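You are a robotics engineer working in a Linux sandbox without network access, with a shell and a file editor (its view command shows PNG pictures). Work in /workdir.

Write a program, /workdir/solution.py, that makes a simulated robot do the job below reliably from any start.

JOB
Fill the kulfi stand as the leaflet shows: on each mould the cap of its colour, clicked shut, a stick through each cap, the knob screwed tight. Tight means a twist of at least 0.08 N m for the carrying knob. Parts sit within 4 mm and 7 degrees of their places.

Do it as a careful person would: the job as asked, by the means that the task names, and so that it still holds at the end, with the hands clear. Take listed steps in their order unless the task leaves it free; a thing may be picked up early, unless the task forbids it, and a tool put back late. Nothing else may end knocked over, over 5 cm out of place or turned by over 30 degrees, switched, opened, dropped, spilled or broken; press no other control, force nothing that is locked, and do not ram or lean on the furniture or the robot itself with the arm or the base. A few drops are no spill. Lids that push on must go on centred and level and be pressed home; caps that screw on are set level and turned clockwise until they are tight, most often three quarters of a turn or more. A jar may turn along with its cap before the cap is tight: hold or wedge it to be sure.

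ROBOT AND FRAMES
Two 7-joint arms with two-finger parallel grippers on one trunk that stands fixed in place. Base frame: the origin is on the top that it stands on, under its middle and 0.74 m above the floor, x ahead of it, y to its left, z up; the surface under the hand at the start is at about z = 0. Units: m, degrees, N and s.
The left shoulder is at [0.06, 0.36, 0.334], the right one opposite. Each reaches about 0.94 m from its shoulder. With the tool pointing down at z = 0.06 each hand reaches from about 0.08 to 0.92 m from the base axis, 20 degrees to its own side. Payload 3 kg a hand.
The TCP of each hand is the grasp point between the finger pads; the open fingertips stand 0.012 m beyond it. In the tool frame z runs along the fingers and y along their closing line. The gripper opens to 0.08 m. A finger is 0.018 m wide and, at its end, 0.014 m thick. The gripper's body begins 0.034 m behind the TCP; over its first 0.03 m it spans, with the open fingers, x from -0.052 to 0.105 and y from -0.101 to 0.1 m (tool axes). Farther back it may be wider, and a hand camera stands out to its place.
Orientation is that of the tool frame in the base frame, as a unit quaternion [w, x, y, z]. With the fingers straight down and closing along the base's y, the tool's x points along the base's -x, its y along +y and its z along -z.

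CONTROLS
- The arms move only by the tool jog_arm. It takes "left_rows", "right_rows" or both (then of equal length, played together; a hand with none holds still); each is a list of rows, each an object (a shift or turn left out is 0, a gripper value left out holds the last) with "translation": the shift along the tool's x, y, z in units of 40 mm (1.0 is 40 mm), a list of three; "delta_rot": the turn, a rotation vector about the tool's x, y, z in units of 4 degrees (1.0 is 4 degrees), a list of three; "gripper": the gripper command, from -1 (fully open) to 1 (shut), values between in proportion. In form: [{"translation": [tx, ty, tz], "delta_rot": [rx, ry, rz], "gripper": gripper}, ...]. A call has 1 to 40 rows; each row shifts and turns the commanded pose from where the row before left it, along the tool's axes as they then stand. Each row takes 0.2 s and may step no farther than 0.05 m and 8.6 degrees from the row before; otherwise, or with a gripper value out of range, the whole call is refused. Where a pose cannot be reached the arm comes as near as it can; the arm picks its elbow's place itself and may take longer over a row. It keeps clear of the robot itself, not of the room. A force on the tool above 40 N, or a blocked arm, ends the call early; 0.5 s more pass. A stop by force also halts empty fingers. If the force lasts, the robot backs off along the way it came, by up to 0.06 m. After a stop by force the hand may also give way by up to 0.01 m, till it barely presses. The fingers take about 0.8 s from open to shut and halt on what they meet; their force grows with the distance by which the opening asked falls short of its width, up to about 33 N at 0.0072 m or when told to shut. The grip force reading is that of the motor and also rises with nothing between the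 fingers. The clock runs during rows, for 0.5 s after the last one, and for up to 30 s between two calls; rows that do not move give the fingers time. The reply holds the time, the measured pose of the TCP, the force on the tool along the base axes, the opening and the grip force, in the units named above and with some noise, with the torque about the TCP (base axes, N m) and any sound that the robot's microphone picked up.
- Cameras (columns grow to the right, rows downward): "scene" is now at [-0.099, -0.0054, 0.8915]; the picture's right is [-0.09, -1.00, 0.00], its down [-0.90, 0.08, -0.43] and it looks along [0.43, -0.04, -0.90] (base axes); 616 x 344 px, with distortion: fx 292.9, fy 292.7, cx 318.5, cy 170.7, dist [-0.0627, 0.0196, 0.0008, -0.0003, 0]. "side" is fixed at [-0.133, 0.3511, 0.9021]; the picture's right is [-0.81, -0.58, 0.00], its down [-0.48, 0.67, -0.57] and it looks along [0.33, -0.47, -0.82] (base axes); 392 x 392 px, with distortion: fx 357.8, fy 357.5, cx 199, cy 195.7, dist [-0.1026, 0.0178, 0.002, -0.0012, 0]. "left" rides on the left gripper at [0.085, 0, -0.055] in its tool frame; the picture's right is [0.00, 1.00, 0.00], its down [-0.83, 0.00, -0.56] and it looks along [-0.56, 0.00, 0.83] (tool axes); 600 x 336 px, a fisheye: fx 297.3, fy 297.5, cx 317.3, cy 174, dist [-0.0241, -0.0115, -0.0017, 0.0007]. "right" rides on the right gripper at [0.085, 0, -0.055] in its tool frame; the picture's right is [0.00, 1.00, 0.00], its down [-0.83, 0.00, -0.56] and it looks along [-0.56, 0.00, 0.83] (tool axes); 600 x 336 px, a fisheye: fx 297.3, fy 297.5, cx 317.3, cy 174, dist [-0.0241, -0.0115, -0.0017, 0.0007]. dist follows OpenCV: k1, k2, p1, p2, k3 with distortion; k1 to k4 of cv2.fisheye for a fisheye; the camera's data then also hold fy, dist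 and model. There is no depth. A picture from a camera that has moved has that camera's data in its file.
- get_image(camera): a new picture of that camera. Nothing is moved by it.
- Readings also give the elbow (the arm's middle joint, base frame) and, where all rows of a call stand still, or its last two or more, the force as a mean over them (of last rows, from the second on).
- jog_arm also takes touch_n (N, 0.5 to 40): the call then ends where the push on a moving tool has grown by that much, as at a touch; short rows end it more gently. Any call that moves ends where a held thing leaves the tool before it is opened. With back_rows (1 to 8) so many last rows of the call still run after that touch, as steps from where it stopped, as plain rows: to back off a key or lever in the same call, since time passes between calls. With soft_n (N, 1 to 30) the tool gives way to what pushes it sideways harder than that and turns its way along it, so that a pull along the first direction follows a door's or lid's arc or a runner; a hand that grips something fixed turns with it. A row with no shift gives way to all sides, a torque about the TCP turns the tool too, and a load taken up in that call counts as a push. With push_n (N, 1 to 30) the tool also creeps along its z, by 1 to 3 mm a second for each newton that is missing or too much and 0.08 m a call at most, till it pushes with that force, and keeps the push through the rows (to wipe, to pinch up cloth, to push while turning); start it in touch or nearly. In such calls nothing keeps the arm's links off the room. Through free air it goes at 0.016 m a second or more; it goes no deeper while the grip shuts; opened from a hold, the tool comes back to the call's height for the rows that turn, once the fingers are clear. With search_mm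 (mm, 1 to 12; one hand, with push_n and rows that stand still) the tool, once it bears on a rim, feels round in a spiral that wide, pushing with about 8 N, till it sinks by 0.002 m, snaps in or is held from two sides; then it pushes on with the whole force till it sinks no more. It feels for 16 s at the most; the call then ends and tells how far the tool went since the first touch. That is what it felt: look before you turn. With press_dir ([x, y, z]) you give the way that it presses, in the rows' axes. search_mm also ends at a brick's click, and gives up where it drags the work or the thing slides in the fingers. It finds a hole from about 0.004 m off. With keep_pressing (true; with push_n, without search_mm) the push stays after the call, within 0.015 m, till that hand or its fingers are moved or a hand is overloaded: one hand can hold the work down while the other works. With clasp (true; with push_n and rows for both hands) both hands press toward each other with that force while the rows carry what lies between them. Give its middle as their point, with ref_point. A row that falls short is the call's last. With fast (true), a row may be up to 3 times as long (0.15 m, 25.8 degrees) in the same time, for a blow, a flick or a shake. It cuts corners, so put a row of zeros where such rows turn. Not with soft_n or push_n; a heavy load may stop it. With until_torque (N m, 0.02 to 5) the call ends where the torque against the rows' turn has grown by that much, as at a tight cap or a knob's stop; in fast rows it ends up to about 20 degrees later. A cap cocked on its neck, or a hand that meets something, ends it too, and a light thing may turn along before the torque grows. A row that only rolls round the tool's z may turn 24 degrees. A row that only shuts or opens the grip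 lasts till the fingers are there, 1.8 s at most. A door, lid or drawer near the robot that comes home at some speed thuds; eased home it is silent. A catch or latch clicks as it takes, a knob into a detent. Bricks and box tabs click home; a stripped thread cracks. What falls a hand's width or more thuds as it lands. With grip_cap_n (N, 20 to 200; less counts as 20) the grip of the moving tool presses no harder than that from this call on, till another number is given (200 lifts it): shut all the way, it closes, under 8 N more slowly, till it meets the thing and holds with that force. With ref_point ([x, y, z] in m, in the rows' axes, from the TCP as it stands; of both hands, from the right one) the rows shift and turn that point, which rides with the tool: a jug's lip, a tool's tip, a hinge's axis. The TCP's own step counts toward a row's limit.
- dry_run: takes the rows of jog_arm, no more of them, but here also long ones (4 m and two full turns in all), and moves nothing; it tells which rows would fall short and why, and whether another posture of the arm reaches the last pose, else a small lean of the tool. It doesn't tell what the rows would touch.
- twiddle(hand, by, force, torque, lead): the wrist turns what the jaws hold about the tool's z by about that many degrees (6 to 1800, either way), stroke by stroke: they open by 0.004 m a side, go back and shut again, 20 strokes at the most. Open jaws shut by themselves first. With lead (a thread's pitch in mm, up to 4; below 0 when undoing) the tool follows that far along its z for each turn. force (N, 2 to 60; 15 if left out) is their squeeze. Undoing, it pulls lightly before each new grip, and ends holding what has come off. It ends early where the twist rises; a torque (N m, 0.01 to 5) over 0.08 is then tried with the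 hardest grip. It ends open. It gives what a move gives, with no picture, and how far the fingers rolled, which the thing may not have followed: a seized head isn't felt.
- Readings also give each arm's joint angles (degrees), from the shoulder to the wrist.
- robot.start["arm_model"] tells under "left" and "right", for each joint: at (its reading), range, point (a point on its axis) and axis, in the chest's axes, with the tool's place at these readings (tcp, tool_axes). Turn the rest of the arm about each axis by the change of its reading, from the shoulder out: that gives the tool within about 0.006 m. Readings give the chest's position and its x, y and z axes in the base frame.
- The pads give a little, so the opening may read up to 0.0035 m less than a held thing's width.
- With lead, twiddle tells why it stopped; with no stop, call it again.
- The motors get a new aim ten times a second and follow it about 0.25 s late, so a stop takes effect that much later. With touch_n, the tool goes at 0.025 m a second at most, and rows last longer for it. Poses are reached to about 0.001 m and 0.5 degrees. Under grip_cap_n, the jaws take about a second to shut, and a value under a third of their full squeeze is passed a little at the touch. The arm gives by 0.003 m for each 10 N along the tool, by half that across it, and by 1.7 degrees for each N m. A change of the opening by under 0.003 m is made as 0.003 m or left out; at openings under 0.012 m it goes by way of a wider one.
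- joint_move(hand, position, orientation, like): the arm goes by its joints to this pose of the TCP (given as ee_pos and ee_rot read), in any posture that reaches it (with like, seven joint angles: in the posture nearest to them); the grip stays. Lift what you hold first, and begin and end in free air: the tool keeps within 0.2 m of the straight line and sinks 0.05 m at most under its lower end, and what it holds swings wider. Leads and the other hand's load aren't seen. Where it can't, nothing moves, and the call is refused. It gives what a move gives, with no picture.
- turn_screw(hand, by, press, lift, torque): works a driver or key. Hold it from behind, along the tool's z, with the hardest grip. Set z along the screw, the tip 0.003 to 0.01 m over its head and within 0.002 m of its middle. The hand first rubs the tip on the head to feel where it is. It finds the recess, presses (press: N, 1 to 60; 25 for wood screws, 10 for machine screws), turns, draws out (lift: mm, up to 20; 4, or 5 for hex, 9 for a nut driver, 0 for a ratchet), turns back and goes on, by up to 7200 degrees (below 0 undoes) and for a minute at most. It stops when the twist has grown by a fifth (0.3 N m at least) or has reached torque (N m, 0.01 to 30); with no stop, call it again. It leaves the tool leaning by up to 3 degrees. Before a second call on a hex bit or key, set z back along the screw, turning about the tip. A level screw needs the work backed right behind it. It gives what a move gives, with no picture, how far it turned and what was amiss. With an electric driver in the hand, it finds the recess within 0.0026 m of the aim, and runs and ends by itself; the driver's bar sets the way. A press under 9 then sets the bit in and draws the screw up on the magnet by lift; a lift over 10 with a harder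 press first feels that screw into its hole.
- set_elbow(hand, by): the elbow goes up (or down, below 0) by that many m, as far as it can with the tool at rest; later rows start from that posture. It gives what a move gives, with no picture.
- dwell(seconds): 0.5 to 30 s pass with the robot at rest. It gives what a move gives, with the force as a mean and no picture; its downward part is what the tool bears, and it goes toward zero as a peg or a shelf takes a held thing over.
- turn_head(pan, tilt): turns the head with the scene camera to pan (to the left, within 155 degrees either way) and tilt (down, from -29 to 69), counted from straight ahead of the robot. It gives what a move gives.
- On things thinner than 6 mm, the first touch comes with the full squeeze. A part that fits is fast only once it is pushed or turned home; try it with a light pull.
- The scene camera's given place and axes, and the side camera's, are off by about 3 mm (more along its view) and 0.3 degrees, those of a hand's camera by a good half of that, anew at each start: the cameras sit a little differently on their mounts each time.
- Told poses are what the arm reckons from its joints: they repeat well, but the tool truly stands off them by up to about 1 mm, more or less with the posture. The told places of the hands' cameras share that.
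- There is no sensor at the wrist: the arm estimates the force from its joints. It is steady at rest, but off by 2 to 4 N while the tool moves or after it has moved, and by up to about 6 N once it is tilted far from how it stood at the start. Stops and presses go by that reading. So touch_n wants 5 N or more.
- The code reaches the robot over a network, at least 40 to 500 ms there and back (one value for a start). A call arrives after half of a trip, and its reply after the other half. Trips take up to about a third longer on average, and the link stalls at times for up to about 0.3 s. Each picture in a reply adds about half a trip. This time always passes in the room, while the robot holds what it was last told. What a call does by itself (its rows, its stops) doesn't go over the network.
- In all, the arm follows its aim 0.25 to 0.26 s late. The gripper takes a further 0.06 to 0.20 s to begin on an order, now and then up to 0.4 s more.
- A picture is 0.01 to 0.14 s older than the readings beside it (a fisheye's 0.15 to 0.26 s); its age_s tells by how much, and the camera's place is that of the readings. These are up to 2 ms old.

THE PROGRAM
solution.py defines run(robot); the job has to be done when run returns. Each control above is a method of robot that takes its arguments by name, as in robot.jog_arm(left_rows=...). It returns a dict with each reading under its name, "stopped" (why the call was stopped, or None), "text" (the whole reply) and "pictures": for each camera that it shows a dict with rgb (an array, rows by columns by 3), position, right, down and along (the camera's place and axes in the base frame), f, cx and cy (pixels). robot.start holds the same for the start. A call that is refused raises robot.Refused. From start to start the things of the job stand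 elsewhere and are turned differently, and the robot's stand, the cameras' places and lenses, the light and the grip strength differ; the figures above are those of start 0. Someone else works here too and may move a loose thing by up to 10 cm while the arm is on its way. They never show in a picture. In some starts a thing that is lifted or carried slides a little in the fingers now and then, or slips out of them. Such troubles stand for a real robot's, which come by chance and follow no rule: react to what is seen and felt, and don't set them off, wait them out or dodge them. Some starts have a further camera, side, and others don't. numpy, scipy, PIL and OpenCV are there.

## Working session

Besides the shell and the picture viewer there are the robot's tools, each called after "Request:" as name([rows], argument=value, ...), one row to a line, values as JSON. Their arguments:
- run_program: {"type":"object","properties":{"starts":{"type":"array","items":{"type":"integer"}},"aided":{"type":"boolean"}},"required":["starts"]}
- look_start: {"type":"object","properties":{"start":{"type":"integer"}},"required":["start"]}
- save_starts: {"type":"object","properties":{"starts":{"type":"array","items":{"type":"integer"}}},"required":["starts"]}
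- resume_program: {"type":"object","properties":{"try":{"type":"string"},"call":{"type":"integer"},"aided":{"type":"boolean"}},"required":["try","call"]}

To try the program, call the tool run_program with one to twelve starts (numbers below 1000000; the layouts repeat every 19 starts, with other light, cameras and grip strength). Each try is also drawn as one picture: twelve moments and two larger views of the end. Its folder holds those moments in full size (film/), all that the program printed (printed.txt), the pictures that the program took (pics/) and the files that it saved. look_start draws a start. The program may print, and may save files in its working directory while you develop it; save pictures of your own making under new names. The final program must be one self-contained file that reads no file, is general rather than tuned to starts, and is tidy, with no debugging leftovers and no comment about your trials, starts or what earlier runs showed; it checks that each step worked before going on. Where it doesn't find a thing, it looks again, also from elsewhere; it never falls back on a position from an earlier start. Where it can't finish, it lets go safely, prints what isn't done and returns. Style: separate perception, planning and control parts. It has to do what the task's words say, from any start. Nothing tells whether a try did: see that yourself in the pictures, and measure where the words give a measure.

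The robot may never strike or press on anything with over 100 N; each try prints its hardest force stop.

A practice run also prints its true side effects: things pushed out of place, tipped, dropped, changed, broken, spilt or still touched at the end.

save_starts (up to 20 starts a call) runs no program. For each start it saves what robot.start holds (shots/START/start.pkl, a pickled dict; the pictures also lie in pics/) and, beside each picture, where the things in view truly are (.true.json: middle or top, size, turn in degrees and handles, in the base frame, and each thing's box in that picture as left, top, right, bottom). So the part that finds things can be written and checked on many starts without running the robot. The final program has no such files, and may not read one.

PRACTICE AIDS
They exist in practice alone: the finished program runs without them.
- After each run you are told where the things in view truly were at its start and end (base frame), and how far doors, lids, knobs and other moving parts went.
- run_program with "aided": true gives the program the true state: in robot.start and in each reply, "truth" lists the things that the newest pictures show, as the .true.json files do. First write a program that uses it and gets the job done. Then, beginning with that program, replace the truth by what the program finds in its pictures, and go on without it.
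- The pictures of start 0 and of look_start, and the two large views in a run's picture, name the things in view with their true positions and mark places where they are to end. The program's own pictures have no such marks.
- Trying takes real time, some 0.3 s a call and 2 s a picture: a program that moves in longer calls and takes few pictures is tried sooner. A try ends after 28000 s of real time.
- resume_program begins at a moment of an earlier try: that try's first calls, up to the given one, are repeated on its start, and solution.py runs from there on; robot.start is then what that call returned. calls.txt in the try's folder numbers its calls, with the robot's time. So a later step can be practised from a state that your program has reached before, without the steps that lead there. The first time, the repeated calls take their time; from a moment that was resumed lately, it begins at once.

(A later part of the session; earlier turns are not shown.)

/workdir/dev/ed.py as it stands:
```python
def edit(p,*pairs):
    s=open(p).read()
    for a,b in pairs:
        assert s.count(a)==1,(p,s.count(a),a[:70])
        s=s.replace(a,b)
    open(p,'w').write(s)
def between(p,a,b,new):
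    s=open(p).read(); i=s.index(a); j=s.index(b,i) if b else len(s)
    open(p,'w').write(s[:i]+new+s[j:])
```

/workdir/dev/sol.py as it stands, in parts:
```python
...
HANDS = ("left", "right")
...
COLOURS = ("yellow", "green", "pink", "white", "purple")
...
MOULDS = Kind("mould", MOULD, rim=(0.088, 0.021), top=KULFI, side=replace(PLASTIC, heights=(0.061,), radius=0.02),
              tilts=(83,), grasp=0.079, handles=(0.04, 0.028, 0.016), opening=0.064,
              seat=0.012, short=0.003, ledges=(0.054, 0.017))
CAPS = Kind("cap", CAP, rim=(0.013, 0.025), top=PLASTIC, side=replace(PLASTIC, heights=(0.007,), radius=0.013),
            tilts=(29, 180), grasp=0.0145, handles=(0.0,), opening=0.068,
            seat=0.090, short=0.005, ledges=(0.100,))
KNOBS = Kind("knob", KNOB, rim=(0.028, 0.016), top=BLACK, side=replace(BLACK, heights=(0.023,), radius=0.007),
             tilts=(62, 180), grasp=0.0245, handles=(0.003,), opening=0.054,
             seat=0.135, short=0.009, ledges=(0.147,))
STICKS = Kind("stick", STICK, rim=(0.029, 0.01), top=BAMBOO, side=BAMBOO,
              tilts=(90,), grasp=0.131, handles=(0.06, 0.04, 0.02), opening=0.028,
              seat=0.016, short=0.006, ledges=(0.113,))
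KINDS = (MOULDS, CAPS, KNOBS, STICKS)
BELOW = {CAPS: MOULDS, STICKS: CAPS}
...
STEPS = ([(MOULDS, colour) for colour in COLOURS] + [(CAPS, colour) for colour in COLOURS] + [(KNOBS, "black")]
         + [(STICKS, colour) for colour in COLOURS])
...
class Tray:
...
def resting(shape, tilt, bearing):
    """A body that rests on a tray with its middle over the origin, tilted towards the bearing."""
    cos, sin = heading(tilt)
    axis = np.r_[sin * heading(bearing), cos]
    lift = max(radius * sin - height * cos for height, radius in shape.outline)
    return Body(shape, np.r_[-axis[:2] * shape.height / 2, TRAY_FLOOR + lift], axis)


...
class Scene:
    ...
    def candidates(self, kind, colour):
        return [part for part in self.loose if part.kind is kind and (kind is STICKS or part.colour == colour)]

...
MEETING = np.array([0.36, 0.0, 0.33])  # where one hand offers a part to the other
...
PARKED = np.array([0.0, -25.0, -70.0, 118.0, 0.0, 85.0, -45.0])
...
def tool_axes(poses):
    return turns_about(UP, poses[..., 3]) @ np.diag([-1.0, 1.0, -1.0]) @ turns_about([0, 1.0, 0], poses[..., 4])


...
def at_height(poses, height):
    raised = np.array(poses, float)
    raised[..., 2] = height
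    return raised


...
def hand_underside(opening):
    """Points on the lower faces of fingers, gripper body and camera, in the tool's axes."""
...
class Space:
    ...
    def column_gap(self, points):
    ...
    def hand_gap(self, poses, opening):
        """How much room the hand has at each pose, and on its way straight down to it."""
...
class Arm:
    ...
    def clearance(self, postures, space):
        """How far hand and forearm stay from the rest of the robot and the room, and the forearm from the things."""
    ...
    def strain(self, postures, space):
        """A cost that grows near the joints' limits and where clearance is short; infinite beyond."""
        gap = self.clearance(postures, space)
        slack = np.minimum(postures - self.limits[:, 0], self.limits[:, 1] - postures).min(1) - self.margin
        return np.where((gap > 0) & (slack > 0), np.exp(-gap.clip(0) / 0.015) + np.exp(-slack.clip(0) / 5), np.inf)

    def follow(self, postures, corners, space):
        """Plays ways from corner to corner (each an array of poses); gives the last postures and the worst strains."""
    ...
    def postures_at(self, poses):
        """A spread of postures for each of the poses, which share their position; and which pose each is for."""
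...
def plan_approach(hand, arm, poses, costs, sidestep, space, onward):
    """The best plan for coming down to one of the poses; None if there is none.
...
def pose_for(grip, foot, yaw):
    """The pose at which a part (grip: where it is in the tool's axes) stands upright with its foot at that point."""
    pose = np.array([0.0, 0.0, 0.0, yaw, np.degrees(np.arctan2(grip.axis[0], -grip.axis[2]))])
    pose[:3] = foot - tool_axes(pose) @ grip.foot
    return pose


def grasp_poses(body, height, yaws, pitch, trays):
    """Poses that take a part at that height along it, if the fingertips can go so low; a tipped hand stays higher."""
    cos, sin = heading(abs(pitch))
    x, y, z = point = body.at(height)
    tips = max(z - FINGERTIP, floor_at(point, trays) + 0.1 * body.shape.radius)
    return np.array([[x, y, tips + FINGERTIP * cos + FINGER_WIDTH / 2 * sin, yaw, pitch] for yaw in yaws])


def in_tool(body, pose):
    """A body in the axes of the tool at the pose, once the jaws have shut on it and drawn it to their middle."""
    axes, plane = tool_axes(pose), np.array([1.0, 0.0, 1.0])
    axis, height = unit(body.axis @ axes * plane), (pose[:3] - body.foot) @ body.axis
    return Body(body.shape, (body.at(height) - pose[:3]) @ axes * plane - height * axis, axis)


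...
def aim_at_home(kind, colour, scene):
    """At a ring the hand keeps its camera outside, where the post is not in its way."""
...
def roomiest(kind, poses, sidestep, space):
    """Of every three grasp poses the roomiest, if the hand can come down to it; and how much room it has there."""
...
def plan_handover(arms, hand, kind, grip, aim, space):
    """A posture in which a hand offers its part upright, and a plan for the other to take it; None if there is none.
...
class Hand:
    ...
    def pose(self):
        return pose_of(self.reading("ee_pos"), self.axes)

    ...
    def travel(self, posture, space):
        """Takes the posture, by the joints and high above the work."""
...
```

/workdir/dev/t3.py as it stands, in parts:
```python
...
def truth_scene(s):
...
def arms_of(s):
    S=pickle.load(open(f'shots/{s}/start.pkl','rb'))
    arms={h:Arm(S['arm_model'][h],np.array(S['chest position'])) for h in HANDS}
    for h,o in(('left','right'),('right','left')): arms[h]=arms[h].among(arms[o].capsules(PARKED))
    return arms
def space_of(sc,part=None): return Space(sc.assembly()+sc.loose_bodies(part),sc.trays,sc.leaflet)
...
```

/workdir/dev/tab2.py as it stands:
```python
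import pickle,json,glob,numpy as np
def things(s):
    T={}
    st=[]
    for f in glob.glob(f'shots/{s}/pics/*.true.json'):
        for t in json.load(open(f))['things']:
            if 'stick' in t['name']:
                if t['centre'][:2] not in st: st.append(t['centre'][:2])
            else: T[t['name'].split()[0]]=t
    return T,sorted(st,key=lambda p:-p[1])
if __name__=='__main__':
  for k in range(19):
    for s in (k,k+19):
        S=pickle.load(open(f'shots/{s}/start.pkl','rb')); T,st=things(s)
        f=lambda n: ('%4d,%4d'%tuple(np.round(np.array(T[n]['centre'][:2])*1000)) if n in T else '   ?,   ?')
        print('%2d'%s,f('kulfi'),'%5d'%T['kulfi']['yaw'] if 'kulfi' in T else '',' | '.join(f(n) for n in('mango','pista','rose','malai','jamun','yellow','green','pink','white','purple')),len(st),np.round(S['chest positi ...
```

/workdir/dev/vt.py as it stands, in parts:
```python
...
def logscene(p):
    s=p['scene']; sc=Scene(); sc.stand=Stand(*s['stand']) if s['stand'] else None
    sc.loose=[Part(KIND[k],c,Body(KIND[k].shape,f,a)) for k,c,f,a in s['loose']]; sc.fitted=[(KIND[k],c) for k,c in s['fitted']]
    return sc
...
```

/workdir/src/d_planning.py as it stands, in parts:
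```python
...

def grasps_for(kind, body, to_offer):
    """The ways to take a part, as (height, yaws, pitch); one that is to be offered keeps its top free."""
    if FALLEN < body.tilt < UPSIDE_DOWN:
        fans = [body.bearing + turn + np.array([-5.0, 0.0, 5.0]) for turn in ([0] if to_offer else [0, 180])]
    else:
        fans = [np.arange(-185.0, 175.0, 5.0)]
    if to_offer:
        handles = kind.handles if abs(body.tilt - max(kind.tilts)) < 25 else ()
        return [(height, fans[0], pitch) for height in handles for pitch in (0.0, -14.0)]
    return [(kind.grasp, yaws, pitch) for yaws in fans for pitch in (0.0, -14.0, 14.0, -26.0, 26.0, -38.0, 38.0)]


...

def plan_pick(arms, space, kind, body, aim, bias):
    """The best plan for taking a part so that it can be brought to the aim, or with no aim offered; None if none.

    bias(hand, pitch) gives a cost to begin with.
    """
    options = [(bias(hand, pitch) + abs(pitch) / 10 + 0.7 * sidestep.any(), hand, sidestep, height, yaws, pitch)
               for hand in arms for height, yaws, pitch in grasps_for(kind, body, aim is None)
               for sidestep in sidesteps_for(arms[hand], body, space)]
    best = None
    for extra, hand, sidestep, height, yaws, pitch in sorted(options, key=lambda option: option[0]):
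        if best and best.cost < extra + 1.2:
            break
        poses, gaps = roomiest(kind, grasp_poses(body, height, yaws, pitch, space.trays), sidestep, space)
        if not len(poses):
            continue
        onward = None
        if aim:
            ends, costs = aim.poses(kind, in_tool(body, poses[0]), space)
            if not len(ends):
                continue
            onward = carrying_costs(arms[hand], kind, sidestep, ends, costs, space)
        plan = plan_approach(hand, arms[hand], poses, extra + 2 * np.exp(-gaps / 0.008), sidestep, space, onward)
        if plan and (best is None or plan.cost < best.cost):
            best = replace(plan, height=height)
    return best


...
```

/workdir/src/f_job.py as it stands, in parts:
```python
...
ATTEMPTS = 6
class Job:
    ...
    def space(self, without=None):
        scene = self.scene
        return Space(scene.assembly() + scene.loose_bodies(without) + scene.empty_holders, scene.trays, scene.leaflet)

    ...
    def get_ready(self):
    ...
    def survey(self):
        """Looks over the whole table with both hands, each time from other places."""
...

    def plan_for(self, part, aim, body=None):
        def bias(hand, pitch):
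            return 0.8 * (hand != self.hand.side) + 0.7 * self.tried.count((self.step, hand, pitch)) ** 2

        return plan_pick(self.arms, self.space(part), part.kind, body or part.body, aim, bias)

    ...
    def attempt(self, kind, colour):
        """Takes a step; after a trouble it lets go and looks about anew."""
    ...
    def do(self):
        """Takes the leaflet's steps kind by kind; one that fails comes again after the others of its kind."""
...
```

```bash
cd /workdir/dev && cat t3.py | head -40 && cat > t67.py <<'E'
from t3 import *
s=63%19
L=pickle.load(open('/workdir/runs/035_start63/log.pkl','rb'))
idx=[i for i,p in enumerate(L) if p['tag'].startswith('black')]
print(idx[:3],idx[-3:])
p=L[idx[-1]]; sc=logscene(p); t=truth_scene(s); sc.trays,sc.leaflet=t.trays,t.leaflet
part=sc.candidates(KNOBS,'black')[0]; print(part.body.foot,part.body.axis,part.body.tilt)
sp=space_of(sc,part); arms=arms_of(s); aim=aim_at_home(KNOBS,'black',sc)
for pitch in (0,-14,14,-26,26,-33,-38,38):
    poses,gaps=roomiest(KNOBS,grasp_poses(part.body,0.003,np.arange(-185,175,5.),pitch,sc.trays),np.zeros(2),sp)
    print(pitch,len(poses),gaps.max(initial=0).round(4))
    if not len(poses): continue
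    grip=in_tool(part.body,poses[0])
    for h in HANDS:
        t0=time.time()
        pl=plan_approach(h,arms[h],poses,2*np.exp(-gaps/.008),np.zeros(2),sp,None)
        m=plan_handover(arms,h,KNOBS,grip,aim,sp)
        print('   ',h,pl and (pl.pose.round(3),round(pl.cost,2)),'handover',m and (m[0].round(),round(m[1].cost,2)),'offer pitch',pose_for(grip,MEETING,0)[4].round(),'%.0fs'%(time.time()-t0),flush=True)
E
export OMP_NUM_THREADS=1 OPENBLAS_NUM_THREADS=1; python3 t67.py
```

```text
from vt import *
from tab2 import things
names=dict(mango=0,pista=1,rose=2,malai=3,jamun=4)
ROOM=pickle.load(open('/workdir/dev/room.pkl','rb'))
def truth_scene(s):
    T,st=things(s); sc=Scene(); sc.stand=Stand(np.array(T['kulfi']['centre'][:2]),(T['kulfi']['yaw']-90-144)%72+144.)
    for n,k in names.items(): sc.loose.append(Part(MOULDS,COLOURS[k],upright(MOULD,T[n]['centre'],T[n]['foot_top_z'][0])))
    for n in COLOURS: sc.loose.append(Part(CAPS,n,upright(CAP,T[n]['centre'],0.004)))
    y,p=np.array(T['yellow']['centre']),np.array(T['pink']['centre']); sc.loose.append(Part(KNOBS,'black',upright(KNOB,y+0.1035*unit(y-p),0.004)))
    for x in st: sc.loose.append(Part(STICKS,'bamboo',upright(STICK,x,0.004)))
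    if s in ROOM: sc.trays=[Tray(*t) for t in ROOM[s][0]]; sc.leaflet=ROOM[s][1]
    else:
        a=T['yellow']['yaw']+90; c=y[:2]+0.015*heading(a)-0.018*heading(a+90)
        sc.trays=[Tray(c,a),Tray(np.array([0.372,c[1]+0.597]),0.)]; sc.leaflet=np.array([0.552,c[1]+0.295])
    return sc
def arms_of(s):
    S=pickle.load(open(f'shots/{s}/start.pkl','rb'))
    arms={h:Arm(S['arm_model'][h],np.array(S['chest position'])) for h in HANDS}
    for h,o in(('left','right'),('right','left')): arms[h]=arms[h].among(arms[o].capsules(PARKED))
    return arms
def space_of(sc,part=None): return Space(sc.assembly()+sc.loose_bodies(part),sc.trays,sc.leaflet)
if __name__=='__main__':
  for s in map(int,sys.argv[1:]):
    sc=truth_scene(s); arms=arms_of(s)
    use='right'; out=[]; t=time.time()
    for kind,c in STEPS:
        part=sc.candidates(kind,c)[0]; sp=space_of(sc,part)
        pl=plan_pick(arms,sp,kind,part.body,aim_at_home(kind,c,sc),lambda h,p:0.8*(h!=use))
        if pl is None: out.append('NONE')
        else:
            use=pl.hand; ok=plan_travel(arms[use],PARKED,pl.posture,sp) is not None
            out.append('%s%s:%.1f%s'%(use[0],'%+d'%pl.pose[4] if pl.pose[4] else '',pl.cost,'s'*int(pl.sidestep.any())+('' if ok else '!T')))
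        sc.loose.remove(part); sc.fitted.append((kind,c))
    print(s,' '.join(out[:5]),'|',' '.join(out[5:10]),'|',out[10],'|',' '.join(out[11:]),'%.0fs'%(time.time()-t),flush=True)
[59, 60, 61] [99, 100, 101]Traceback (most recent call last):
  File "/workdir/dev/t67.py", line 6, in <module>
    p=L[idx[-1]]; sc=logscene(p); t=truth_scene(s); sc.trays,sc.leaflet=t.trays,t.leaflet
                                    ~~~~~~~~~~~^^^
  File "/workdir/dev/t3.py", line 6, in truth_scene
    T,st=things(s); sc=Scene(); sc.stand=Stand(np.array(T['kulfi']['centre'][:2]),(T['kulfi']['yaw']-90-144)%72+144.)
                                                        ~^^^^^^^^^
KeyError: 'kulfi'
```

```bash
cd /workdir && export OMP_NUM_THREADS=1 OPENBLAS_NUM_THREADS=1; python3 dev/t67.py
```

```text
[59, 60, 61] [99, 100, 101]
[ 0.416  -0.3877  0.0371] [-0.0055 -0.0634 -0.998 ] 176.35141334458885
0 0 0.0
-14 0 0.0
14 0 0.0
-26 0 0.0
26 0 0.0
-33 2 0.0076
    left None handover (array([  73.,   22.,   -1.,  129., -108.,  150.,  -57.]), np.float64(0.03)) offer pitch 146.0 9s
    right None handover (array([  73.,   22.,   -1.,  129., -108.,  150.,  -57.]), np.float64(0.03)) offer pitch 146.0 8s
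-38 0 0.0
38 0 0.0
```

```bash
cd /workdir && cat > dev/t68.py <<'E'
from t3 import *
s=63%19
L=pickle.load(open('/workdir/runs/035_start63/log.pkl','rb'))
p=L[101]; sc=logscene(p); t=truth_scene(s); sc.trays,sc.leaflet=t.trays,t.leaflet
part=sc.candidates(KNOBS,'black')[0]
for o in sc.loose: print(o.kind.name,o.body.foot)
print([(t.centre if hasattr(t,'centre') else t) for t in sc.trays], sc.leaflet)
sp=space_of(sc,part); arms=arms_of(s); aim=aim_at_home(KNOBS,'black',sc)
for pitch in (-14,-20,-26,-30,-33,-36,-38,-42,-46,26,33,38,45):
    P=grasp_poses(part.body,0.003,np.arange(-185,175,5.),pitch,sc.trays)
    g=sp.hand_gap(P,KNOBS.opening); i=g.argmax()
    underside=hand_underside(KNOBS.opening); pts=P[i,:3]+underside@tool_axes(P[i]).T
    print(pitch,P[i].round(3),g[i].round(4),'col',sp.column_gap(pts).min().round(4),'low',pts[underside[:,2]<-0.03][:,2].min().round(4))
    poses,gaps=roomiest(KNOBS,P,np.zeros(2),sp)
    if len(poses):
        for h in HANDS:
            q,ix=arms[h].postures_at(poses); st=arms[h].strain(q,sp); print('   ',h,len(q),np.isfinite(st).sum(), arms[h].clearance(q,sp).max(initial=-1).round(3))
E
export OMP_NUM_THREADS=1 OPENBLAS_NUM_THREADS=1; python3 dev/t68.py
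```

```text
stick [ 0.414 -0.196  0.004]
stick [ 0.452 -0.392  0.004]
stick [ 0.444 -0.344  0.004]
stick [ 0.434 -0.294  0.004]
stick [ 0.424 -0.244  0.004]
knob [ 0.416  -0.3877  0.0371]
[array([ 0.35, -0.31]), array([0.382, 0.302])] [ 0.556 -0.016]
-14 [  0.416  -0.388   0.036  40.    -14.   ] 0.0011 col 0.0011 low 0.0435
-20 [  0.416  -0.388   0.036  40.    -20.   ] 0.0016 col 0.0016 low 0.0325
-26 [  0.416  -0.388   0.037   5.    -26.   ] 0.0017 col 0.0017 low 0.0214
-30 [  0.416  -0.388   0.037   5.    -30.   ] 0.005 col 0.005 low 0.014
    left 42 9 0.043
    right 120 10 0.051
-33 [  0.416  -0.388   0.037   5.    -33.   ] 0.0076 col 0.0076 low 0.0084
    left 5 0 0.034
    right 120 14 0.045
-36 [  0.416  -0.388   0.037   0.    -36.   ] 0.0029 col 0.0039 low 0.0029
-38 [  0.416  -0.388   0.037 120.    -38.   ] 0.0003 col 0.0003 low -0.0007
-42 [  0.416  -0.388   0.037  95.    -42.   ] -0.0039 col -0.0013 low -0.0079
-46 [  0.416  -0.388   0.037  70.    -46.   ] -0.011 col -0.0066 low -0.015
26 [   0.416   -0.388    0.037 -180.      26.   ] 0.0012 col 0.0012 low 0.0446
33 [   0.416   -0.388    0.037 -180.      33.   ] 0.0012 col 0.0012 low 0.0373
38 [   0.416   -0.388    0.037 -180.      38.   ] 0.0011 col 0.0011 low 0.0319
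45 [   0.416   -0.388    0.037 -180.      45.   ] 0.002 col 0.002 low 0.0242
```

```bash
cd /workdir && cat >> dev/t68.py <<'E'
print('----')
for pitch in (-30,-33):
    P=grasp_poses(part.body,0.003,np.arange(-185,175,5.),pitch,sc.trays); poses,gaps=roomiest(KNOBS,P,np.zeros(2),sp); print(poses,gaps)
    for h in HANDS:
        arm=arms[h]; q,ix=arm.postures_at(poses); st=arm.strain(q,sp); ok=np.isfinite(st); q=q[ok]; ps=poses[ix[ok]]
        if not len(q): continue
        print(h,q.round()[:4],ps[:4,3])
        for z in (0.08,0.12,0.16,0.22,0.31):
            qq,w=arm.follow(q,[ps,at_height(ps,z)],sp); print('  ',z,np.isfinite(w).sum(),qq[0].round(),arm.clearance(qq,sp).max().round(3))
E
export OMP_NUM_THREADS=1 OPENBLAS_NUM_THREADS=1; python3 dev/t68.py | sed -n '/----/,$p'
```

```text
----
[[  0.416   -0.3879   0.037    0.     -30.    ]
 [  0.416   -0.3879   0.037   10.     -30.    ]] [0.0045 0.0041]
left [[ 77.  79. -18.  40. -14.  53.  82.]
 [ 73.  78.  -9.  40. -24.  55.  85.]
 [ 78.  79. -20.  41. -11.  53.  81.]
 [ 69.  78.   0.  39. -34.  56.  87.]] [0. 0. 0. 0.]
   0.08 8 [ 78.  72. -18.  47. -14.  53.  81.] 0.057
   0.12 8 [ 79.  67. -18.  50. -14.  55.  80.] 0.06
   0.16 8 [ 79.  63. -18.  52. -14.  57.  79.] 0.058
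   0.22 8 [ 79.  59. -18.  50. -14.  62.  76.] 0.056
   0.31 4 [ 77.  59. -18.  37. -13.  74.  72.] 0.075
right [[  -4.   15.    0.  152.  158.   18. -171.]
 [  11.   16.  -12.  153.  155.   20. -164.]
 [  12.   16.  -14.  153.  155.   20. -163.]
 [  -9.   15.    4.  152.  160.   18. -174.]] [10. 10. 10. 10.]
   0.08 10 [  -5.    7.    3.  154.  153.   12. -164.] 0.061
   0.12 9 [  -5.   -1.    7.  157.  142.    7. -149.] 0.114
   0.16 7 [   1.  -10.    6.  161.  119.    3. -122.] 0.107
   0.22 1 [ -2. -28.   8. 175.  58.   7. -59.] 0.102
   0.31 0 [  4. -25.   3. 174.  64.   3. -65.] 0.102
[[  0.416   -0.3879   0.0371   5.     -33.    ]
 [  0.416   -0.3879   0.0371  10.     -33.    ]] [0.0076 0.007 ]
right [[  -2.   15.   -2.  154.  159.   22. -172.]
 [  -6.   15.    1.  154.  160.   22. -173.]
 [  11.   15.  -13.  155.  157.   24. -166.]
 [  14.   15.  -16.  155.  156.   24. -165.]] [10. 10. 10. 10.]
   0.08 14 [  -3.    6.    1.  156.  155.   16. -166.] 0.069
   0.12 11 [  -3.   -2.    3.  158.  147.   10. -155.] 0.069
   0.16 5 [   3.  -10.    2.  160.  131.    4. -136.] 0.11
   0.22 3 [ 11. -25.  -2. 173.  76.   0. -76.] 0.101
   0.31 0 [ 27. -24. -17. 170.  86.  -6. -88.] 0.109
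```

```bash
cd /workdir && cat > dev/t69.py <<'E'
from t3 import *
s=69%19
L=pickle.load(open('/workdir/runs/035_start69/log.pkl','rb'))
t=truth_scene(s); arms=arms_of(s)
for i,p in enumerate(L):
    if p['tag'].startswith('black'):
        sc=logscene(p); c=sc.candidates(KNOBS,'black')
        h=p['scene']['held']
        print(i,p['tag'],p['cam'],[(x.body.foot.round(3),round(x.body.tilt),round(x.body.bearing)) for x in c],h and (h[2].round(4),h[3].round(2)))
E
export OMP_NUM_THREADS=1 OPENBLAS_NUM_THREADS=1; python3 dev/t69.py; cat runs/035_start69/printed.txt; grep -n "def refit" -A45 src/c_scene.py
```

```text
63 black-knob sight<grasp left [(array([ 0.318, -0.328,  0.004]), 0, 0)] None
64 black-knob sight<grasp left [(array([ 0.32 , -0.325,  0.004]), 0, 0)] None
65 black-knob survey<attempt left [] None
66 black-knob survey<attempt left [] None
67 black-knob survey<attempt left [] None
68 black-knob survey<attempt right [] None
69 black-knob survey<attempt right [] None
70 black-knob survey<attempt right [] None
71 black-knob check_home<finds_at_home right [(array([ 0.255, -0.275,  0.036]), 179, 0)] None
72 black-knob sight<grasp left [(array([ 0.255, -0.275,  0.036]), 179, 0)] None
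73 black-knob sight<grasp left [(array([ 0.26 , -0.275,  0.04 ]), 180, 0)] None
74 black-knob survey<attempt left [] None
75 black-knob survey<attempt left [] None
76 black-knob survey<attempt left [] None
77 black-knob survey<attempt right [] None
78 black-knob survey<attempt right [] None
79 black-knob survey<attempt right [] None
80 black-knob check_home<finds_at_home right [(array([ 0.254, -0.276,  0.036]), 179, 0)] None
81 black-knob sight<grasp left [(array([ 0.254, -0.276,  0.036]), 179, 0)] None
82 black-knob sight<grasp left [(array([ 0.259, -0.274,  0.039]), 180, 0)] None
83 black-knob sight<grasp right [] None
84 black-knob sight<grasp right [] None
85 black-knob look_at_held<look_at_held right [] (array([0.002 , 0.    , 0.0246]), array([-0.07, -0.  , -1.  ]))
86 black-knob look_at_held<look_at_held right [] (array([-0.0012, -0.0004,  0.026 ]), array([ 0.02,  0.  , -1.  ]))
87 black-knob check_home<take_step right [] None
black knob: the black knob is not where it was; looking again
black knob: there is no way to hand the knob over; looking again
286:def refit(views, part, bodies, others, reach):
287-    """The part where these bodies of it best fit the views, and their support; one that stands is kept standing."""
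288-    side = unit(np.cross(UP, part.body.axis) + [1e-6, 0, 0])
289-    rise = 0.15 * part.body.shape.radius if part.fallen else 0.003
290-    spread = [0.003, 0.003, 0, 0, 0, 0] if part.standing else [0.003, 0.003, rise, 6, 6, 6]
291-    motion, support = fit_bodies(views, bodies, spread, reach, others, part.body.middle,
292-                                 np.c_[np.cross(side, UP), side, UP])
293-    return replace(part, body=part.body.moved(motion)), support
294-
295-
296-def settle(views, part, others):
297-    """The part where it best fits the views that look down on it, and how well they bear it out."""
298-    middle = part.body.middle
299-    weights = np.array([view.shows(middle[None], others)[0] * unit(view.eye - middle)[2] for view in views])
300-    views = [views[i] for i in np.argsort(-weights)[:3] if weights[i] > min(0.7, 0.9 * weights.max())]
301-    part, support = refit(views, part, [part.body], others, 11)
302-    return part, support * min(2 * part.likeness(views, others), 1)
303-
304-
305-def find_fallen(views, edges, kind, colour, known, back):
306-    """A part where it has fallen, short of the table's back, and how well the views bear it out; or None and 0."""
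307-    if kind is STICKS:
308-        images = [rod_image(view) for view in views]
309-    else:
310-        images = [np.float32(likeness(kind.side, colour, view.tints(view.pixels))) for view in views]
311-    paint = mean_on_grid(views, images, [0.007 + kind.shape.radius * 0.7])
312-    room = clear_of(known, 0.002 if kind is STICKS else -0.005) * (GRID[..., 0] > 0.13) * (GRID[..., 0] < back)
313-    guesses = []
314-    for tilt in kind.tilts:
315-        for bearing in np.arange(0, 360, 0.6 / kind.shape.height if tilt < 180 else 360):
316-            body = resting(kind.shape, tilt, bearing)
317-            points = body.at(np.linspace(0, 0.14, 24)[:, None]) if kind is STICKS else body.ring(*kind.side.heights, 0.006)
318-            votes = outline_votes(edges, body) * np.sqrt(gathered([paint] * len(points), points)) * room
319-            guesses += [(vote, body.moved((np.eye(3), np.r_[place, 0]))) for place, vote in peaks(votes, 0.0, 0.05, 2)]
320-    fits = [(*settle(views, Part(kind, colour, body), known), vote)
321-            for vote, body in sorted(guesses, key=lambda guess: -guess[0])[:4 if kind is STICKS else 16]]
322-    part, support, vote = max(fits, key=lambda fit: fit[1] * fit[2], default=(None, 0, 0))
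323-    return (part, support) if support * vote > LEAST_FALLEN * (2 if kind is STICKS else 1) else (None, 0.0)
324-
325-
326-class Scene:
327-    """Where the stand and the loose parts were last seen, and what is on the stand."""
328-
329-    def __init__(self):
330-        self.leaflet = None
331-        self.stand = None
```

```bash
cd /workdir && cat > dev/t70.py <<'E'
from t3 import *
s=69%19
L=pickle.load(open('/workdir/runs/035_start69/log.pkl','rb'))
t=truth_scene(s); arms=arms_of(s); sc=logscene(L[73]); sc.trays,sc.leaflet=t.trays,t.leaflet
part=sc.candidates(KNOBS,'black')[0]; sp=space_of(sc,part)
cases=[(KNOBS,180,0.003),(KNOBS,62,0.003),(CAPS,180,0.0),(MOULDS,83,0.04),(STICKS,90,0.06)]
for kind,tilt,h in cases:
  for hand in (['left','right'][int(sys.argv[1])],):
    out=[]
    for p in (0,-14,-26,-33,14,26):
        b=resting(kind.shape,tilt,0.0); pose=grasp_poses(b,h,[0.0],p,[Tray(np.zeros(2),0)])[0]; grip=in_tool(b,pose)
        col='black' if kind is KNOBS else 'pink'
        m=plan_handover(arms,hand,kind,grip,aim_at_home(kind,col,sc),sp)
        out.append('%+d(%d):%s'%(p,pose_for(grip,MEETING,0)[4],m and '%.1f'%m[1].cost))
    print(kind.name,tilt,hand,' '.join(out),flush=True)
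E
export OMP_NUM_THREADS=1 OPENBLAS_NUM_THREADS=1; (python3 dev/t70.py 0 > /tmp/o0 &  sleep 2; python3 dev/t70.py 1 > /tmp/o1; wait); cat /tmp/o0 /tmp/o1
```

```text
knob 180 left +0(-180):None -14(166):0.0 -26(154):0.0 -33(147):0.0 +14(-166):0.0 +26(-154):0.0
knob 62 left +0(-62):None -14(-75):1.6 -26(-88):0.6 -33(-95):0.4 +14(-48):None +26(-36):None
cap 180 left +0(-180):None -14(166):0.1 -26(154):0.0 -33(147):0.1 +14(-166):0.1 +26(-154):0.1
mould 83 left +0(-83):0.3 -14(-97):0.3 -26(-109):0.2 -33(-116):0.2 +14(-69):0.8 +26(-57):1.0
stick 90 left +0(-90):0.3 -14(-104):0.1 -26(-116):0.1 -33(-123):0.1 +14(-76):1.2 +26(-64):None
knob 180 right +0(-180):None -14(166):None -26(154):0.1 -33(147):0.1 +14(-166):0.2 +26(-154):0.1
knob 62 right +0(-62):None -14(-75):1.6 -26(-88):0.6 -33(-95):0.4 +14(-48):None +26(-36):None
cap 180 right +0(-180):None -14(166):None -26(154):0.1 -33(147):0.2 +14(-166):0.1 +26(-154):0.1
mould 83 right +0(-83):0.4 -14(-97):0.3 -26(-109):0.3 -33(-116):0.4 +14(-69):0.9 +26(-57):1.1
stick 90 right +0(-90):0.4 -14(-104):0.2 -26(-116):0.2 -33(-123):0.2 +14(-76):1.3 +26(-64):None
```

```bash
cd /workdir && cat dev/ed.py && cat > /tmp/e.py <<'E'
import sys; sys.path.insert(0,'/workdir/dev')
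from ed import *
edit('src/d_planning.py',
('''        return [(height, fans[0], pitch) for height in handles for pitch in (0.0, -14.0)]''',
 '''        return [(height, fans[0], pitch) for height in handles for pitch in (0.0, -14.0, 14.0, -24.0, -32.0)]'''),
('''def plan_pick(arms, space, kind, body, aim, bias):
    """The best plan for taking a part so that it can be brought to the aim, or with no aim offered; None if none.

    bias(hand, pitch) gives a cost to begin with.
    """''','''def plan_pick(arms, space, kind, body, aim, bias, to_offer=False):
    """The best plan for taking a part so that this hand, or with to_offer the other one, can bring it to the aim.

    bias(hand, pitch) gives a cost to begin with. Gives None if there is no such plan.
    """'''),
('''grasps_for(kind, body, aim is None)''','''grasps_for(kind, body, to_offer)'''),
('''        onward = None
        if aim:
            ends, costs = aim.poses(kind, in_tool(body, poses[0]), space)''','''        onward = None
        if not to_offer:
            ends, costs = aim.poses(kind, in_tool(body, poses[0]), space)'''),
('''        if plan and (best is None or plan.cost < best.cost):
            best = replace(plan, height=height)''','''        if plan is None or best and best.cost <= plan.cost:
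            continue
        if not to_offer or plan_handover(arms, hand, kind, in_tool(body, plan.pose), aim, space):
            best = replace(plan, height=height)'''))
edit('src/f_job.py',
('''    def plan_for(self, part, aim, body=None):''','''    def plan_for(self, part, aim, to_offer=False):'''),
('''part.kind, body or part.body, aim, bias)''','''part.kind, part.body, aim, bias, to_offer)'''))
E
grep -n "plan_for" src/f_job.py; grep -n "def loose_bodies" -A6 src/c_scene.py; sed -n '/^class Scene/,$p' src/c_scene.py
```

```text
def edit(p,*pairs):
    s=open(p).read()
    for a,b in pairs:
        assert s.count(a)==1,(p,s.count(a),a[:70])
        s=s.replace(a,b)
    open(p,'w').write(s)
def between(p,a,b,new):
    s=open(p).read(); i=s.index(a); j=s.index(b,i) if b else len(s)
    open(p,'w').write(s[:i]+new+s[j:])
67:    def plan_for(self, part, aim, body=None):
170:        plan = self.plan_for(part, None)
173:            plan = self.plan_for(part, None)
189:            plan = suits(place) and self.plan_for(part, aim_at_rest(place))
203:        if not (self.shift(part, lambda place: self.plan_for(part, aim, upright(part.kind.shape, place, place[2])))
215:                plan = self.plan_for(part, aim)
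292:        plan = self.plan_for(Part(kind, colour, self.scene.home(kind, colour)), aim_at_home(kind, colour, self.scene))
353:    def loose_bodies(self, without=None):
354-        return [body for part in self.loose if part is not without for body in part.bodies()]
355-
356-    def candidates(self, kind, colour):
357-        return [part for part in self.loose if part.kind is kind and (kind is STICKS or part.colour == colour)]
358-
359-    def missing(self, kind):
class Scene:
    """Where the stand and the loose parts were last seen, and what is on the stand."""

    def __init__(self):
        self.leaflet = None
        self.stand = None
        self.trays = []
        self.loose = []
        self.empty_holders = []
        self.fitted = []  # the steps whose parts are on the stand

    def standing(self, shape, place):
        """A body of the shape that stands at the place, on a tray or on the table."""
        return upright(shape, place, floor_at(place, self.trays))

    def home(self, kind, colour):
        return upright(kind.shape, self.stand.place(colour), kind.seat)

    def receiver(self, kind, colour):
        """The body that is to take a part, where that can be seen on its own."""
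        if kind is KNOBS:
            return upright(POST, self.stand.centre)
        return self.home(BELOW[kind], colour) if kind in BELOW else None

    def assembly(self):
        return self.stand.bodies() + [self.home(*step) for step in self.fitted] if self.stand else []

    def loose_bodies(self, without=None):
        return [body for part in self.loose if part is not without for body in part.bodies()]

    def candidates(self, kind, colour):
        return [part for part in self.loose if part.kind is kind and (kind is STICKS or part.colour == colour)]

    def missing(self, kind):
        """The colours of the parts of a kind that are neither on the stand nor known to be loose."""
        colours = [step[1] for step in STEPS if step[0] is kind and step not in self.fitted]
        if kind is STICKS:
            return (len(colours) - len(self.candidates(kind, None))) * list(BAMBOO.tints)
        return [colour for colour in colours if not self.candidates(kind, colour)]

    def lacks(self, kind, colour):
        """Whether a part that this step might need is missing or has fallen."""
        return (bool({colour, *BAMBOO.tints} & set(self.missing(kind)))
                or any(part.fallen for part in self.candidates(kind, colour)))

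    def free_places(self, kind, without=None):
        """A few places at which a part of the kind can be stood: in the empty holders, or else well apart on the trays."""
        others = self.assembly() + self.loose_bodies(without)
        if kind is STICKS:
            return [holder.foot for holder in self.empty_holders
                    if all(np.linalg.norm((body.foot - holder.foot)[:2]) > 0.015 for body in others)]
        spots = GRID[::5, ::5]
        room = np.min([np.linalg.norm(spots - body.middle[:2], axis=2) - body.shape.radius
                       for body in others + self.empty_holders], 0, initial=0.11)
        on_tray = np.any([tray.beyond_rim(spots) < -0.045 for tray in self.trays], 0)
        votes = (room > 0.055) * on_tray * (1 + 5 * room - np.linalg.norm((spots - WORK_MIDDLE) * [2, 1], axis=2))
        return [np.r_[place, TRAY_FLOOR] for place, _ in peaks(np.kron(votes, np.ones((5, 5))), 0.1, 0.09, 6)]

    def forget(self, part):
        self.loose = [other for other in self.loose if other is not part]

    def take_up(self, part):
        self.forget(part)
        self.empty_holders += part.bodies()[1:]

    def take_survey(self, views):
        """Finds the stand and all loose parts anew; a part that does not stand where it stood gets a closer search."""
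        def stood_there(part):
            return any(old.kind is part.kind and not old.fallen
                       and np.linalg.norm((old.body.foot - part.body.foot)[:2]) < 0.006 for old in before)

        if self.leaflet is None:
            self.leaflet = find_leaflet(views)
        stand, before = find_stand(views), self.loose if self.stand else None
        if stand and self.stand:
            stand.angle += 72 * round((self.stand.angle - stand.angle) / 72)
        self.stand, self.loose = stand or self.stand, []
        if self.stand is None:
            return
        self.trays = max(find_trays(views, self.stand), self.trays, key=len)
        for kind in (CAPS, MOULDS, STICKS, KNOBS):
            found = find_parts(views, kind, self.missing(kind), self.assembly() + self.loose_bodies() + self.empty_holders)
            self.loose += [replace(part, body=self.standing(kind.shape, part.body.foot))
                           for part in found if before is None or stood_there(part)]
        edges = edges_by_level(views) if any(self.missing(kind) for kind in KINDS) else None
        for kind in (CAPS, MOULDS, STICKS, KNOBS):
            for colour in self.missing(kind):
                self.search(views, edges, kind, colour)

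    def search(self, views, edges, kind, colour):
        """Adds a missing part to the loose ones if the views show it, standing or fallen."""
        known, back = self.assembly() + self.loose_bodies(), 0.56 if self.leaflet is None else self.leaflet[0] - 0.005
        finds = [find_fallen(views, edges, kind, colour, known, back)]
        for part in find_parts(views, kind, 3 * [colour], known):
            part.body = self.standing(kind.shape, part.body.foot)
            support = settle(views, part, known)[1]
            if support > LEAST_STANDING:
                finds.append((part, support + 0.05))
        part, _ = max(finds, key=lambda find: find[1])
        if part:
            self.loose.append(part)

    def track_part(self, views, part):
        """Sharpens a part's place, by the last view alone where it stands; tells whether it is still there."""
        others = self.assembly() + self.loose_bodies(without=part)
        reach = 10 if part.standing or len(views) > 1 else 20
        found, support = refit(views[-1:] if part.standing else views, part, part.bodies(), others, reach)
        coloured = part.patch.glossy and support > 0.35 or found.likeness(views[-1:], others) >= LEAST_LIKENESS
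        if support < (SURE_SUPPORT if part.kind is STICKS else LEAST_SUPPORT) or not coloured:
            self.forget(part)
            return False
        part.body = found.body
        return True

    def track_stand(self, view, held=()):
        """Sharpens the stand's place; tells whether it is still there."""
        motion, support = fit_bodies([view], self.assembly(), [0.003, 0.003, 0, 0, 0, 3.0], 10,
                                     [*held, *self.loose_bodies()])
        if support >= LEAST_SUPPORT:
            self.stand = self.stand.moved(motion)
        return support >= LEAST_SUPPORT

    def locate(self, view, body, held=()):
        """Where a body of the assembly truly is, and the fit's support."""
        others = [other for other in self.assembly()
                  if other.shape is not body.shape or np.linalg.norm(other.foot - body.foot) > 0.01]
        motion, support = fit_bodies([view], [body], [0.001, 0.001, 0, 0, 0, 0], 6, [*held, *others])
        return body.moved(motion), support

    def evidence_at_home(self, view, kind, colour, short):
        """How well edges and colour bear out that the part is in its home, or at most that far short of it."""
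        body, support = max((self.locate(view, self.home(kind, colour).moved((np.eye(3), lift * UP)))
                             for lift in np.arange(0.0, short + 0.001, 0.002)), key=lambda fit: fit[1])
        part = Part(kind, "bamboo" if kind is STICKS else colour, body)
        return support if kind.top.glossy else support * np.sqrt(part.likeness([view], self.assembly()))


def stick_tip(view, body):
    """A ray to the lower end of a held stick, where its hue ends or its shade takes a step; None if it shows no end."""
    level = body.at((view.eye - body.foot) @ body.axis)
    line = level + STICK.radius * unit(view.eye - level) - body.axis / np.linspace(1 / 0.096, 1 / 0.6, 560)[:, None]
    colours = np.log(view.sample(view.rgb, view.project(line)[None])[0] + 8)
    change = colours - np.median(colours[:200], 0)
    shade = change.mean(1, keepdims=True)
    steps = shade[:, 0] - np.cumsum(np.gradient(cv2.GaussianBlur(shade, (0, 0), 4)[:, 0]).clip(-0.004, 0.004))
    unlike = np.hypot(np.linalg.norm(change - shade, axis=1) / 0.13, (steps - np.median(steps[:200])) / 0.22)
    end = np.cumsum(1 - np.minimum(unlike, 2)).argmax()
    return unit(line[end] - view.eye) if 110 < end < len(line) - 20 else None


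def stick_slide(view, body):
    """The motion by which a held stick has slid along the fingers, as the rim of its upper end shows it."""
    around = np.r_[-50:51:10, 130:231:10]
    rim = body.at(STICK.height - STICK_BEVEL) + STICK.radius * heading(around) @ view.tool[:, :2].T
    tangents = heading(around + 90) @ view.tool[:, :2].T
    fits = []
    for drop, slide, reach in SLIDES:
        lower = -drop * body.axis
        (rot, shift), support = fit_motion([view], lambda _, motion: (rim + lower + motion[1], tangents), view.tcp,
                                           view.tool, np.array([0, 0.0002, slide, 0, 0, 0]), reach)
        fits.append((support - 0.15 * bool(fits), support, (rot, shift + lower)))
    _, support, motion = max(fits, key=lambda fit: fit[0])
    return motion if support > 0.4 else STILL


def track_held_stick(view, body):
    """As track_held, for a stick: its sides give its lean across the picture, and its two ends the rest."""
    tcp, tool = view.tcp, view.tool
    motion, support = fit_bodies([view], [replace(body, shape=STICK_SIDES)], [0, 0.0004, 0, 0.5, 0, 0], 8, [], tcp, tool)
    body = body.moved(motion)
    body = body.moved(stick_slide(view, body))
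    ray = stick_tip(view, body)
    if support < LEAST_SUPPORT or ray is None:
        return None
    pivot = body.at((tcp - body.foot) @ body.axis)
    length = np.linalg.norm(pivot - body.foot)
    eye = view.eye - (STICK.radius - STICK_BEVEL) * tool[:, 0]
    nearest = eye + ray * ((pivot - eye) @ ray)
    foot = nearest + ray * np.sqrt(max(length ** 2 - ((nearest - pivot) ** 2).sum(), 0))
    return Body(STICK, foot, unit(pivot - foot))


def track_held(view, body):
    """Where a part now sits between the fingers, having been where body says; None if it can't be made out."""
    if body.shape is STICK:
        return track_held_stick(view, body)
    fits = []
    for drop, slide, reach in SLIDES:
        lower = replace(body, foot=body.at(-drop))
        motion, support = fit_bodies([view], [lower], [slide, 0.0004, slide, 0.2, 1200 * slide, 0], reach,
                                     pivot=view.tcp, frame=view.tool)
        fits.append((support - 0.04 * bool(fits), support, lower.moved(motion)))
    _, support, body = max(fits, key=lambda fit: fit[0])
    return body if support >= LEAST_SUPPORT else None
```

```bash
cd /workdir && python3 - <<'E'
s=open('/tmp/e.py').read()
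s=s[:s.index("edit('src/f_job.py'")]
s+="""
edit('src/f_job.py',
('''    def plan_for(self, part, aim, body=None):''','''    def plan_for(self, part, aim, body=None, to_offer=False):'''),
('''part.kind, body or part.body, aim, bias)''','''part.kind, body or part.body, aim, bias, to_offer)'''),
('''        plan = self.plan_for(part, None)
        if plan is None and''','''        plan = self.plan_for(part, aim, to_offer=True)
        if plan is None and'''),
('''            plan = self.plan_for(part, None)''','''            plan = self.plan_for(part, aim, to_offer=True)'''))
between('src/f_job.py','    def do(self):','        self.hand.travel(PARKED, self.space())\\n\\n\\ndef run','''    def do(self):
        \"\"\"Takes the leaflet's steps in order; one that fails comes again after the others of its kind, and at the end.\"\"\"
        self.get_ready()
        self.survey()
        rounds = [step for kind in KINDS for step in ATTEMPTS * STEPS if step[0] is kind]
        for kind, colour in rounds + LAST_ATTEMPTS * STEPS:
            if (BELOW.get(kind), colour) in self.faults:
                self.faults[kind, colour] = f"its {BELOW[kind].name} is not done"
            elif (kind, colour) in self.faults:
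                self.attempt(kind, colour)
''')
edit('src/f_job.py',('ATTEMPTS = 6\\n','ATTEMPTS, LAST_ATTEMPTS = 6, 2\\n'))
"""
open('/tmp/e.py','w').write(s)
E
python3 /tmp/e.py && sed -n '/    def do(self)/,$p' src/f_job.py && cat dev/e13.py dev/cfg.py dev/build.sh && grep -n "plan_for\|plan_pick" dev/harness.py
```

```text
    def do(self):
        """Takes the leaflet's steps in order; one that fails comes again after the others of its kind, and at the end."""
        self.get_ready()
        self.survey()
        rounds = [step for kind in KINDS for step in ATTEMPTS * STEPS if step[0] is kind]
        for kind, colour in rounds + LAST_ATTEMPTS * STEPS:
            if (BELOW.get(kind), colour) in self.faults:
                self.faults[kind, colour] = f"its {BELOW[kind].name} is not done"
            elif (kind, colour) in self.faults:
                self.attempt(kind, colour)
        self.hand.travel(PARKED, self.space())


def run(robot):
    job = Job(robot)
    try:
        job.do()
    except Trouble as trouble:
        print(f"Stopped: {trouble}")
    for (kind, colour), fault in job.faults.items():
        print(f"Not done: {colour} {kind.name} ({fault})")

_do=Job.do
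def drop(job,rng,kind,colour,low):
    TAG[0]='drop-'+colour+'-'+kind.name; T_('== '+TAG[0]); job.step=None
    try:
        cands=[q for q in job.scene.candidates(kind,colour) if q.standing]
        if not cands: return
        part=cands[rng.integers(len(cands))]
        plan=job.plan_for(part,aim_at_home(kind,colour,job.scene))
        if not plan: return
        job.grasp(part,plan); h=job.hand; p=h.pose
        if low:
            h.go(lifted(p,0.045)); p=h.pose; p[4]+=rng.uniform(25,40); p[3]+=rng.uniform(-20,20)
            if kind is KNOBS: p[2]-=0.03
        else:
            h.leave(carry_height(kind)); p=h.pose; p[:2]+=rng.uniform(0.1,0.5)*(job.scene.stand.place(colour)-p[:2])
        try: h.go(p)
        except Trouble: pass
        T_(f'DROP {TAG[0]} from {h.pose.round(3)}')
        h.release(); h.way_out=[]; h.rise(0.3)
    except Trouble as t:
        with suppress(Trouble): job.let_go()
def do(job):
    global KINDS
    job.get_ready(); job.survey()
    rng=np.random.default_rng(int(abs(job.scene.stand.centre[1])*1e4+job.hands['left'].mount[0]*1e7))
    cs=list(rng.permutation(COLOURS))
    for i,(kind,low) in enumerate(DROPS): drop(job,rng,kind,'black' if kind is KNOBS else cs[i%5],low)
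    TAG[0]='fallen'; job.survey()
    if ONLY:
        for kind in ONLY:
            for colour in 3*[c for k,c in STEPS if k is kind and job.scene.lacks(k,c)][:1 if kind is STICKS else 5]:
                if kind is STICKS: job.scene.loose.sort(key=lambda q:not q.fallen)
                if (kind,colour) in job.faults: job.attempt(kind,colour)
        job.faults={}
    else:
        job.get_ready=lambda:0; sv=job.survey; job.survey=lambda:setattr(job,'survey',sv); _do(job)
if DROPS: Job.do=do

import os
START=int(os.getcwd().split('start')[-1])
DROPS={6:[(STICKS,1)],8:[(STICKS,1),(STICKS,0)],11:[(STICKS,0),(STICKS,1)]}.get(START,[]); ONLY=None
#!/bin/bash
# usage: build.sh [extra dev files]   (no args: clean final build)
cd /workdir; cat src/[a-z]_*.py "$@" > solution.py; python3 -c "import ast;ast.parse(open('solution.py').read())"
```

```bash
cd /workdir && cat > dev/cfg.py <<'E'

import os
START=int(os.getcwd().split('start')[-1])
DROPS={100:[(KNOBS,1)],101:[(KNOBS,1)],102:[(KNOBS,1)],103:[(KNOBS,1),(MOULDS,1)],104:[(KNOBS,0)],105:[(KNOBS,0)],106:[(CAPS,0),(KNOBS,1)],107:[(CAPS,1),(KNOBS,0)]}.get(START,[]); ONLY=None
E
dev/build.sh dev/harness.py dev/cfg.py dev/e13.py && cat > dev/t71.py <<'E'
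from t3 import *
for run,i in (('035_start69',73),('035_start63',101)):
    s=int(run.split('start')[1])%19
    L=pickle.load(open(f'/workdir/runs/{run}/log.pkl','rb'))
    t=truth_scene(s); arms=arms_of(s); sc=logscene(L[i]); sc.trays,sc.leaflet=t.trays,t.leaflet
    part=sc.candidates(KNOBS,'black')[0]; sp=space_of(sc,part); t0=time.time()
    pl=plan_pick(arms,sp,KNOBS,part.body,aim_at_home(KNOBS,'black',sc),lambda h,p:0.8*(h!='left'),True)
    print(run,pl and (pl.hand,pl.pose.round(3),pl.cost),'%.0fs'%(time.time()-t0))
    if pl is None:
        sc.loose=[part]; sc.fitted+=[(STICKS,c) for c in COLOURS]; sp=space_of(sc,part); t0=time.time()
        pl=plan_pick(arms,sp,KNOBS,part.body,aim_at_home(KNOBS,'black',sc),lambda h,p:0.8*(h!='left'),True)
        print(' after sticks',pl and (pl.hand,pl.pose.round(3),pl.cost),'%.0fs'%(time.time()-t0))
E
export OMP_NUM_THREADS=1 OPENBLAS_NUM_THREADS=1; python3 dev/t71.py
```

```text
035_start69 ('left', array([   0.26 ,   -0.275,    0.039, -150.   ,  -14.   ]), np.float64(1.5783117568751728)) 12s
035_start63 None 0s
 after sticks ('left', array([  0.416,  -0.388,   0.037, -60.   , -24.   ]), np.float64(2.517365224079347)) 7s
```

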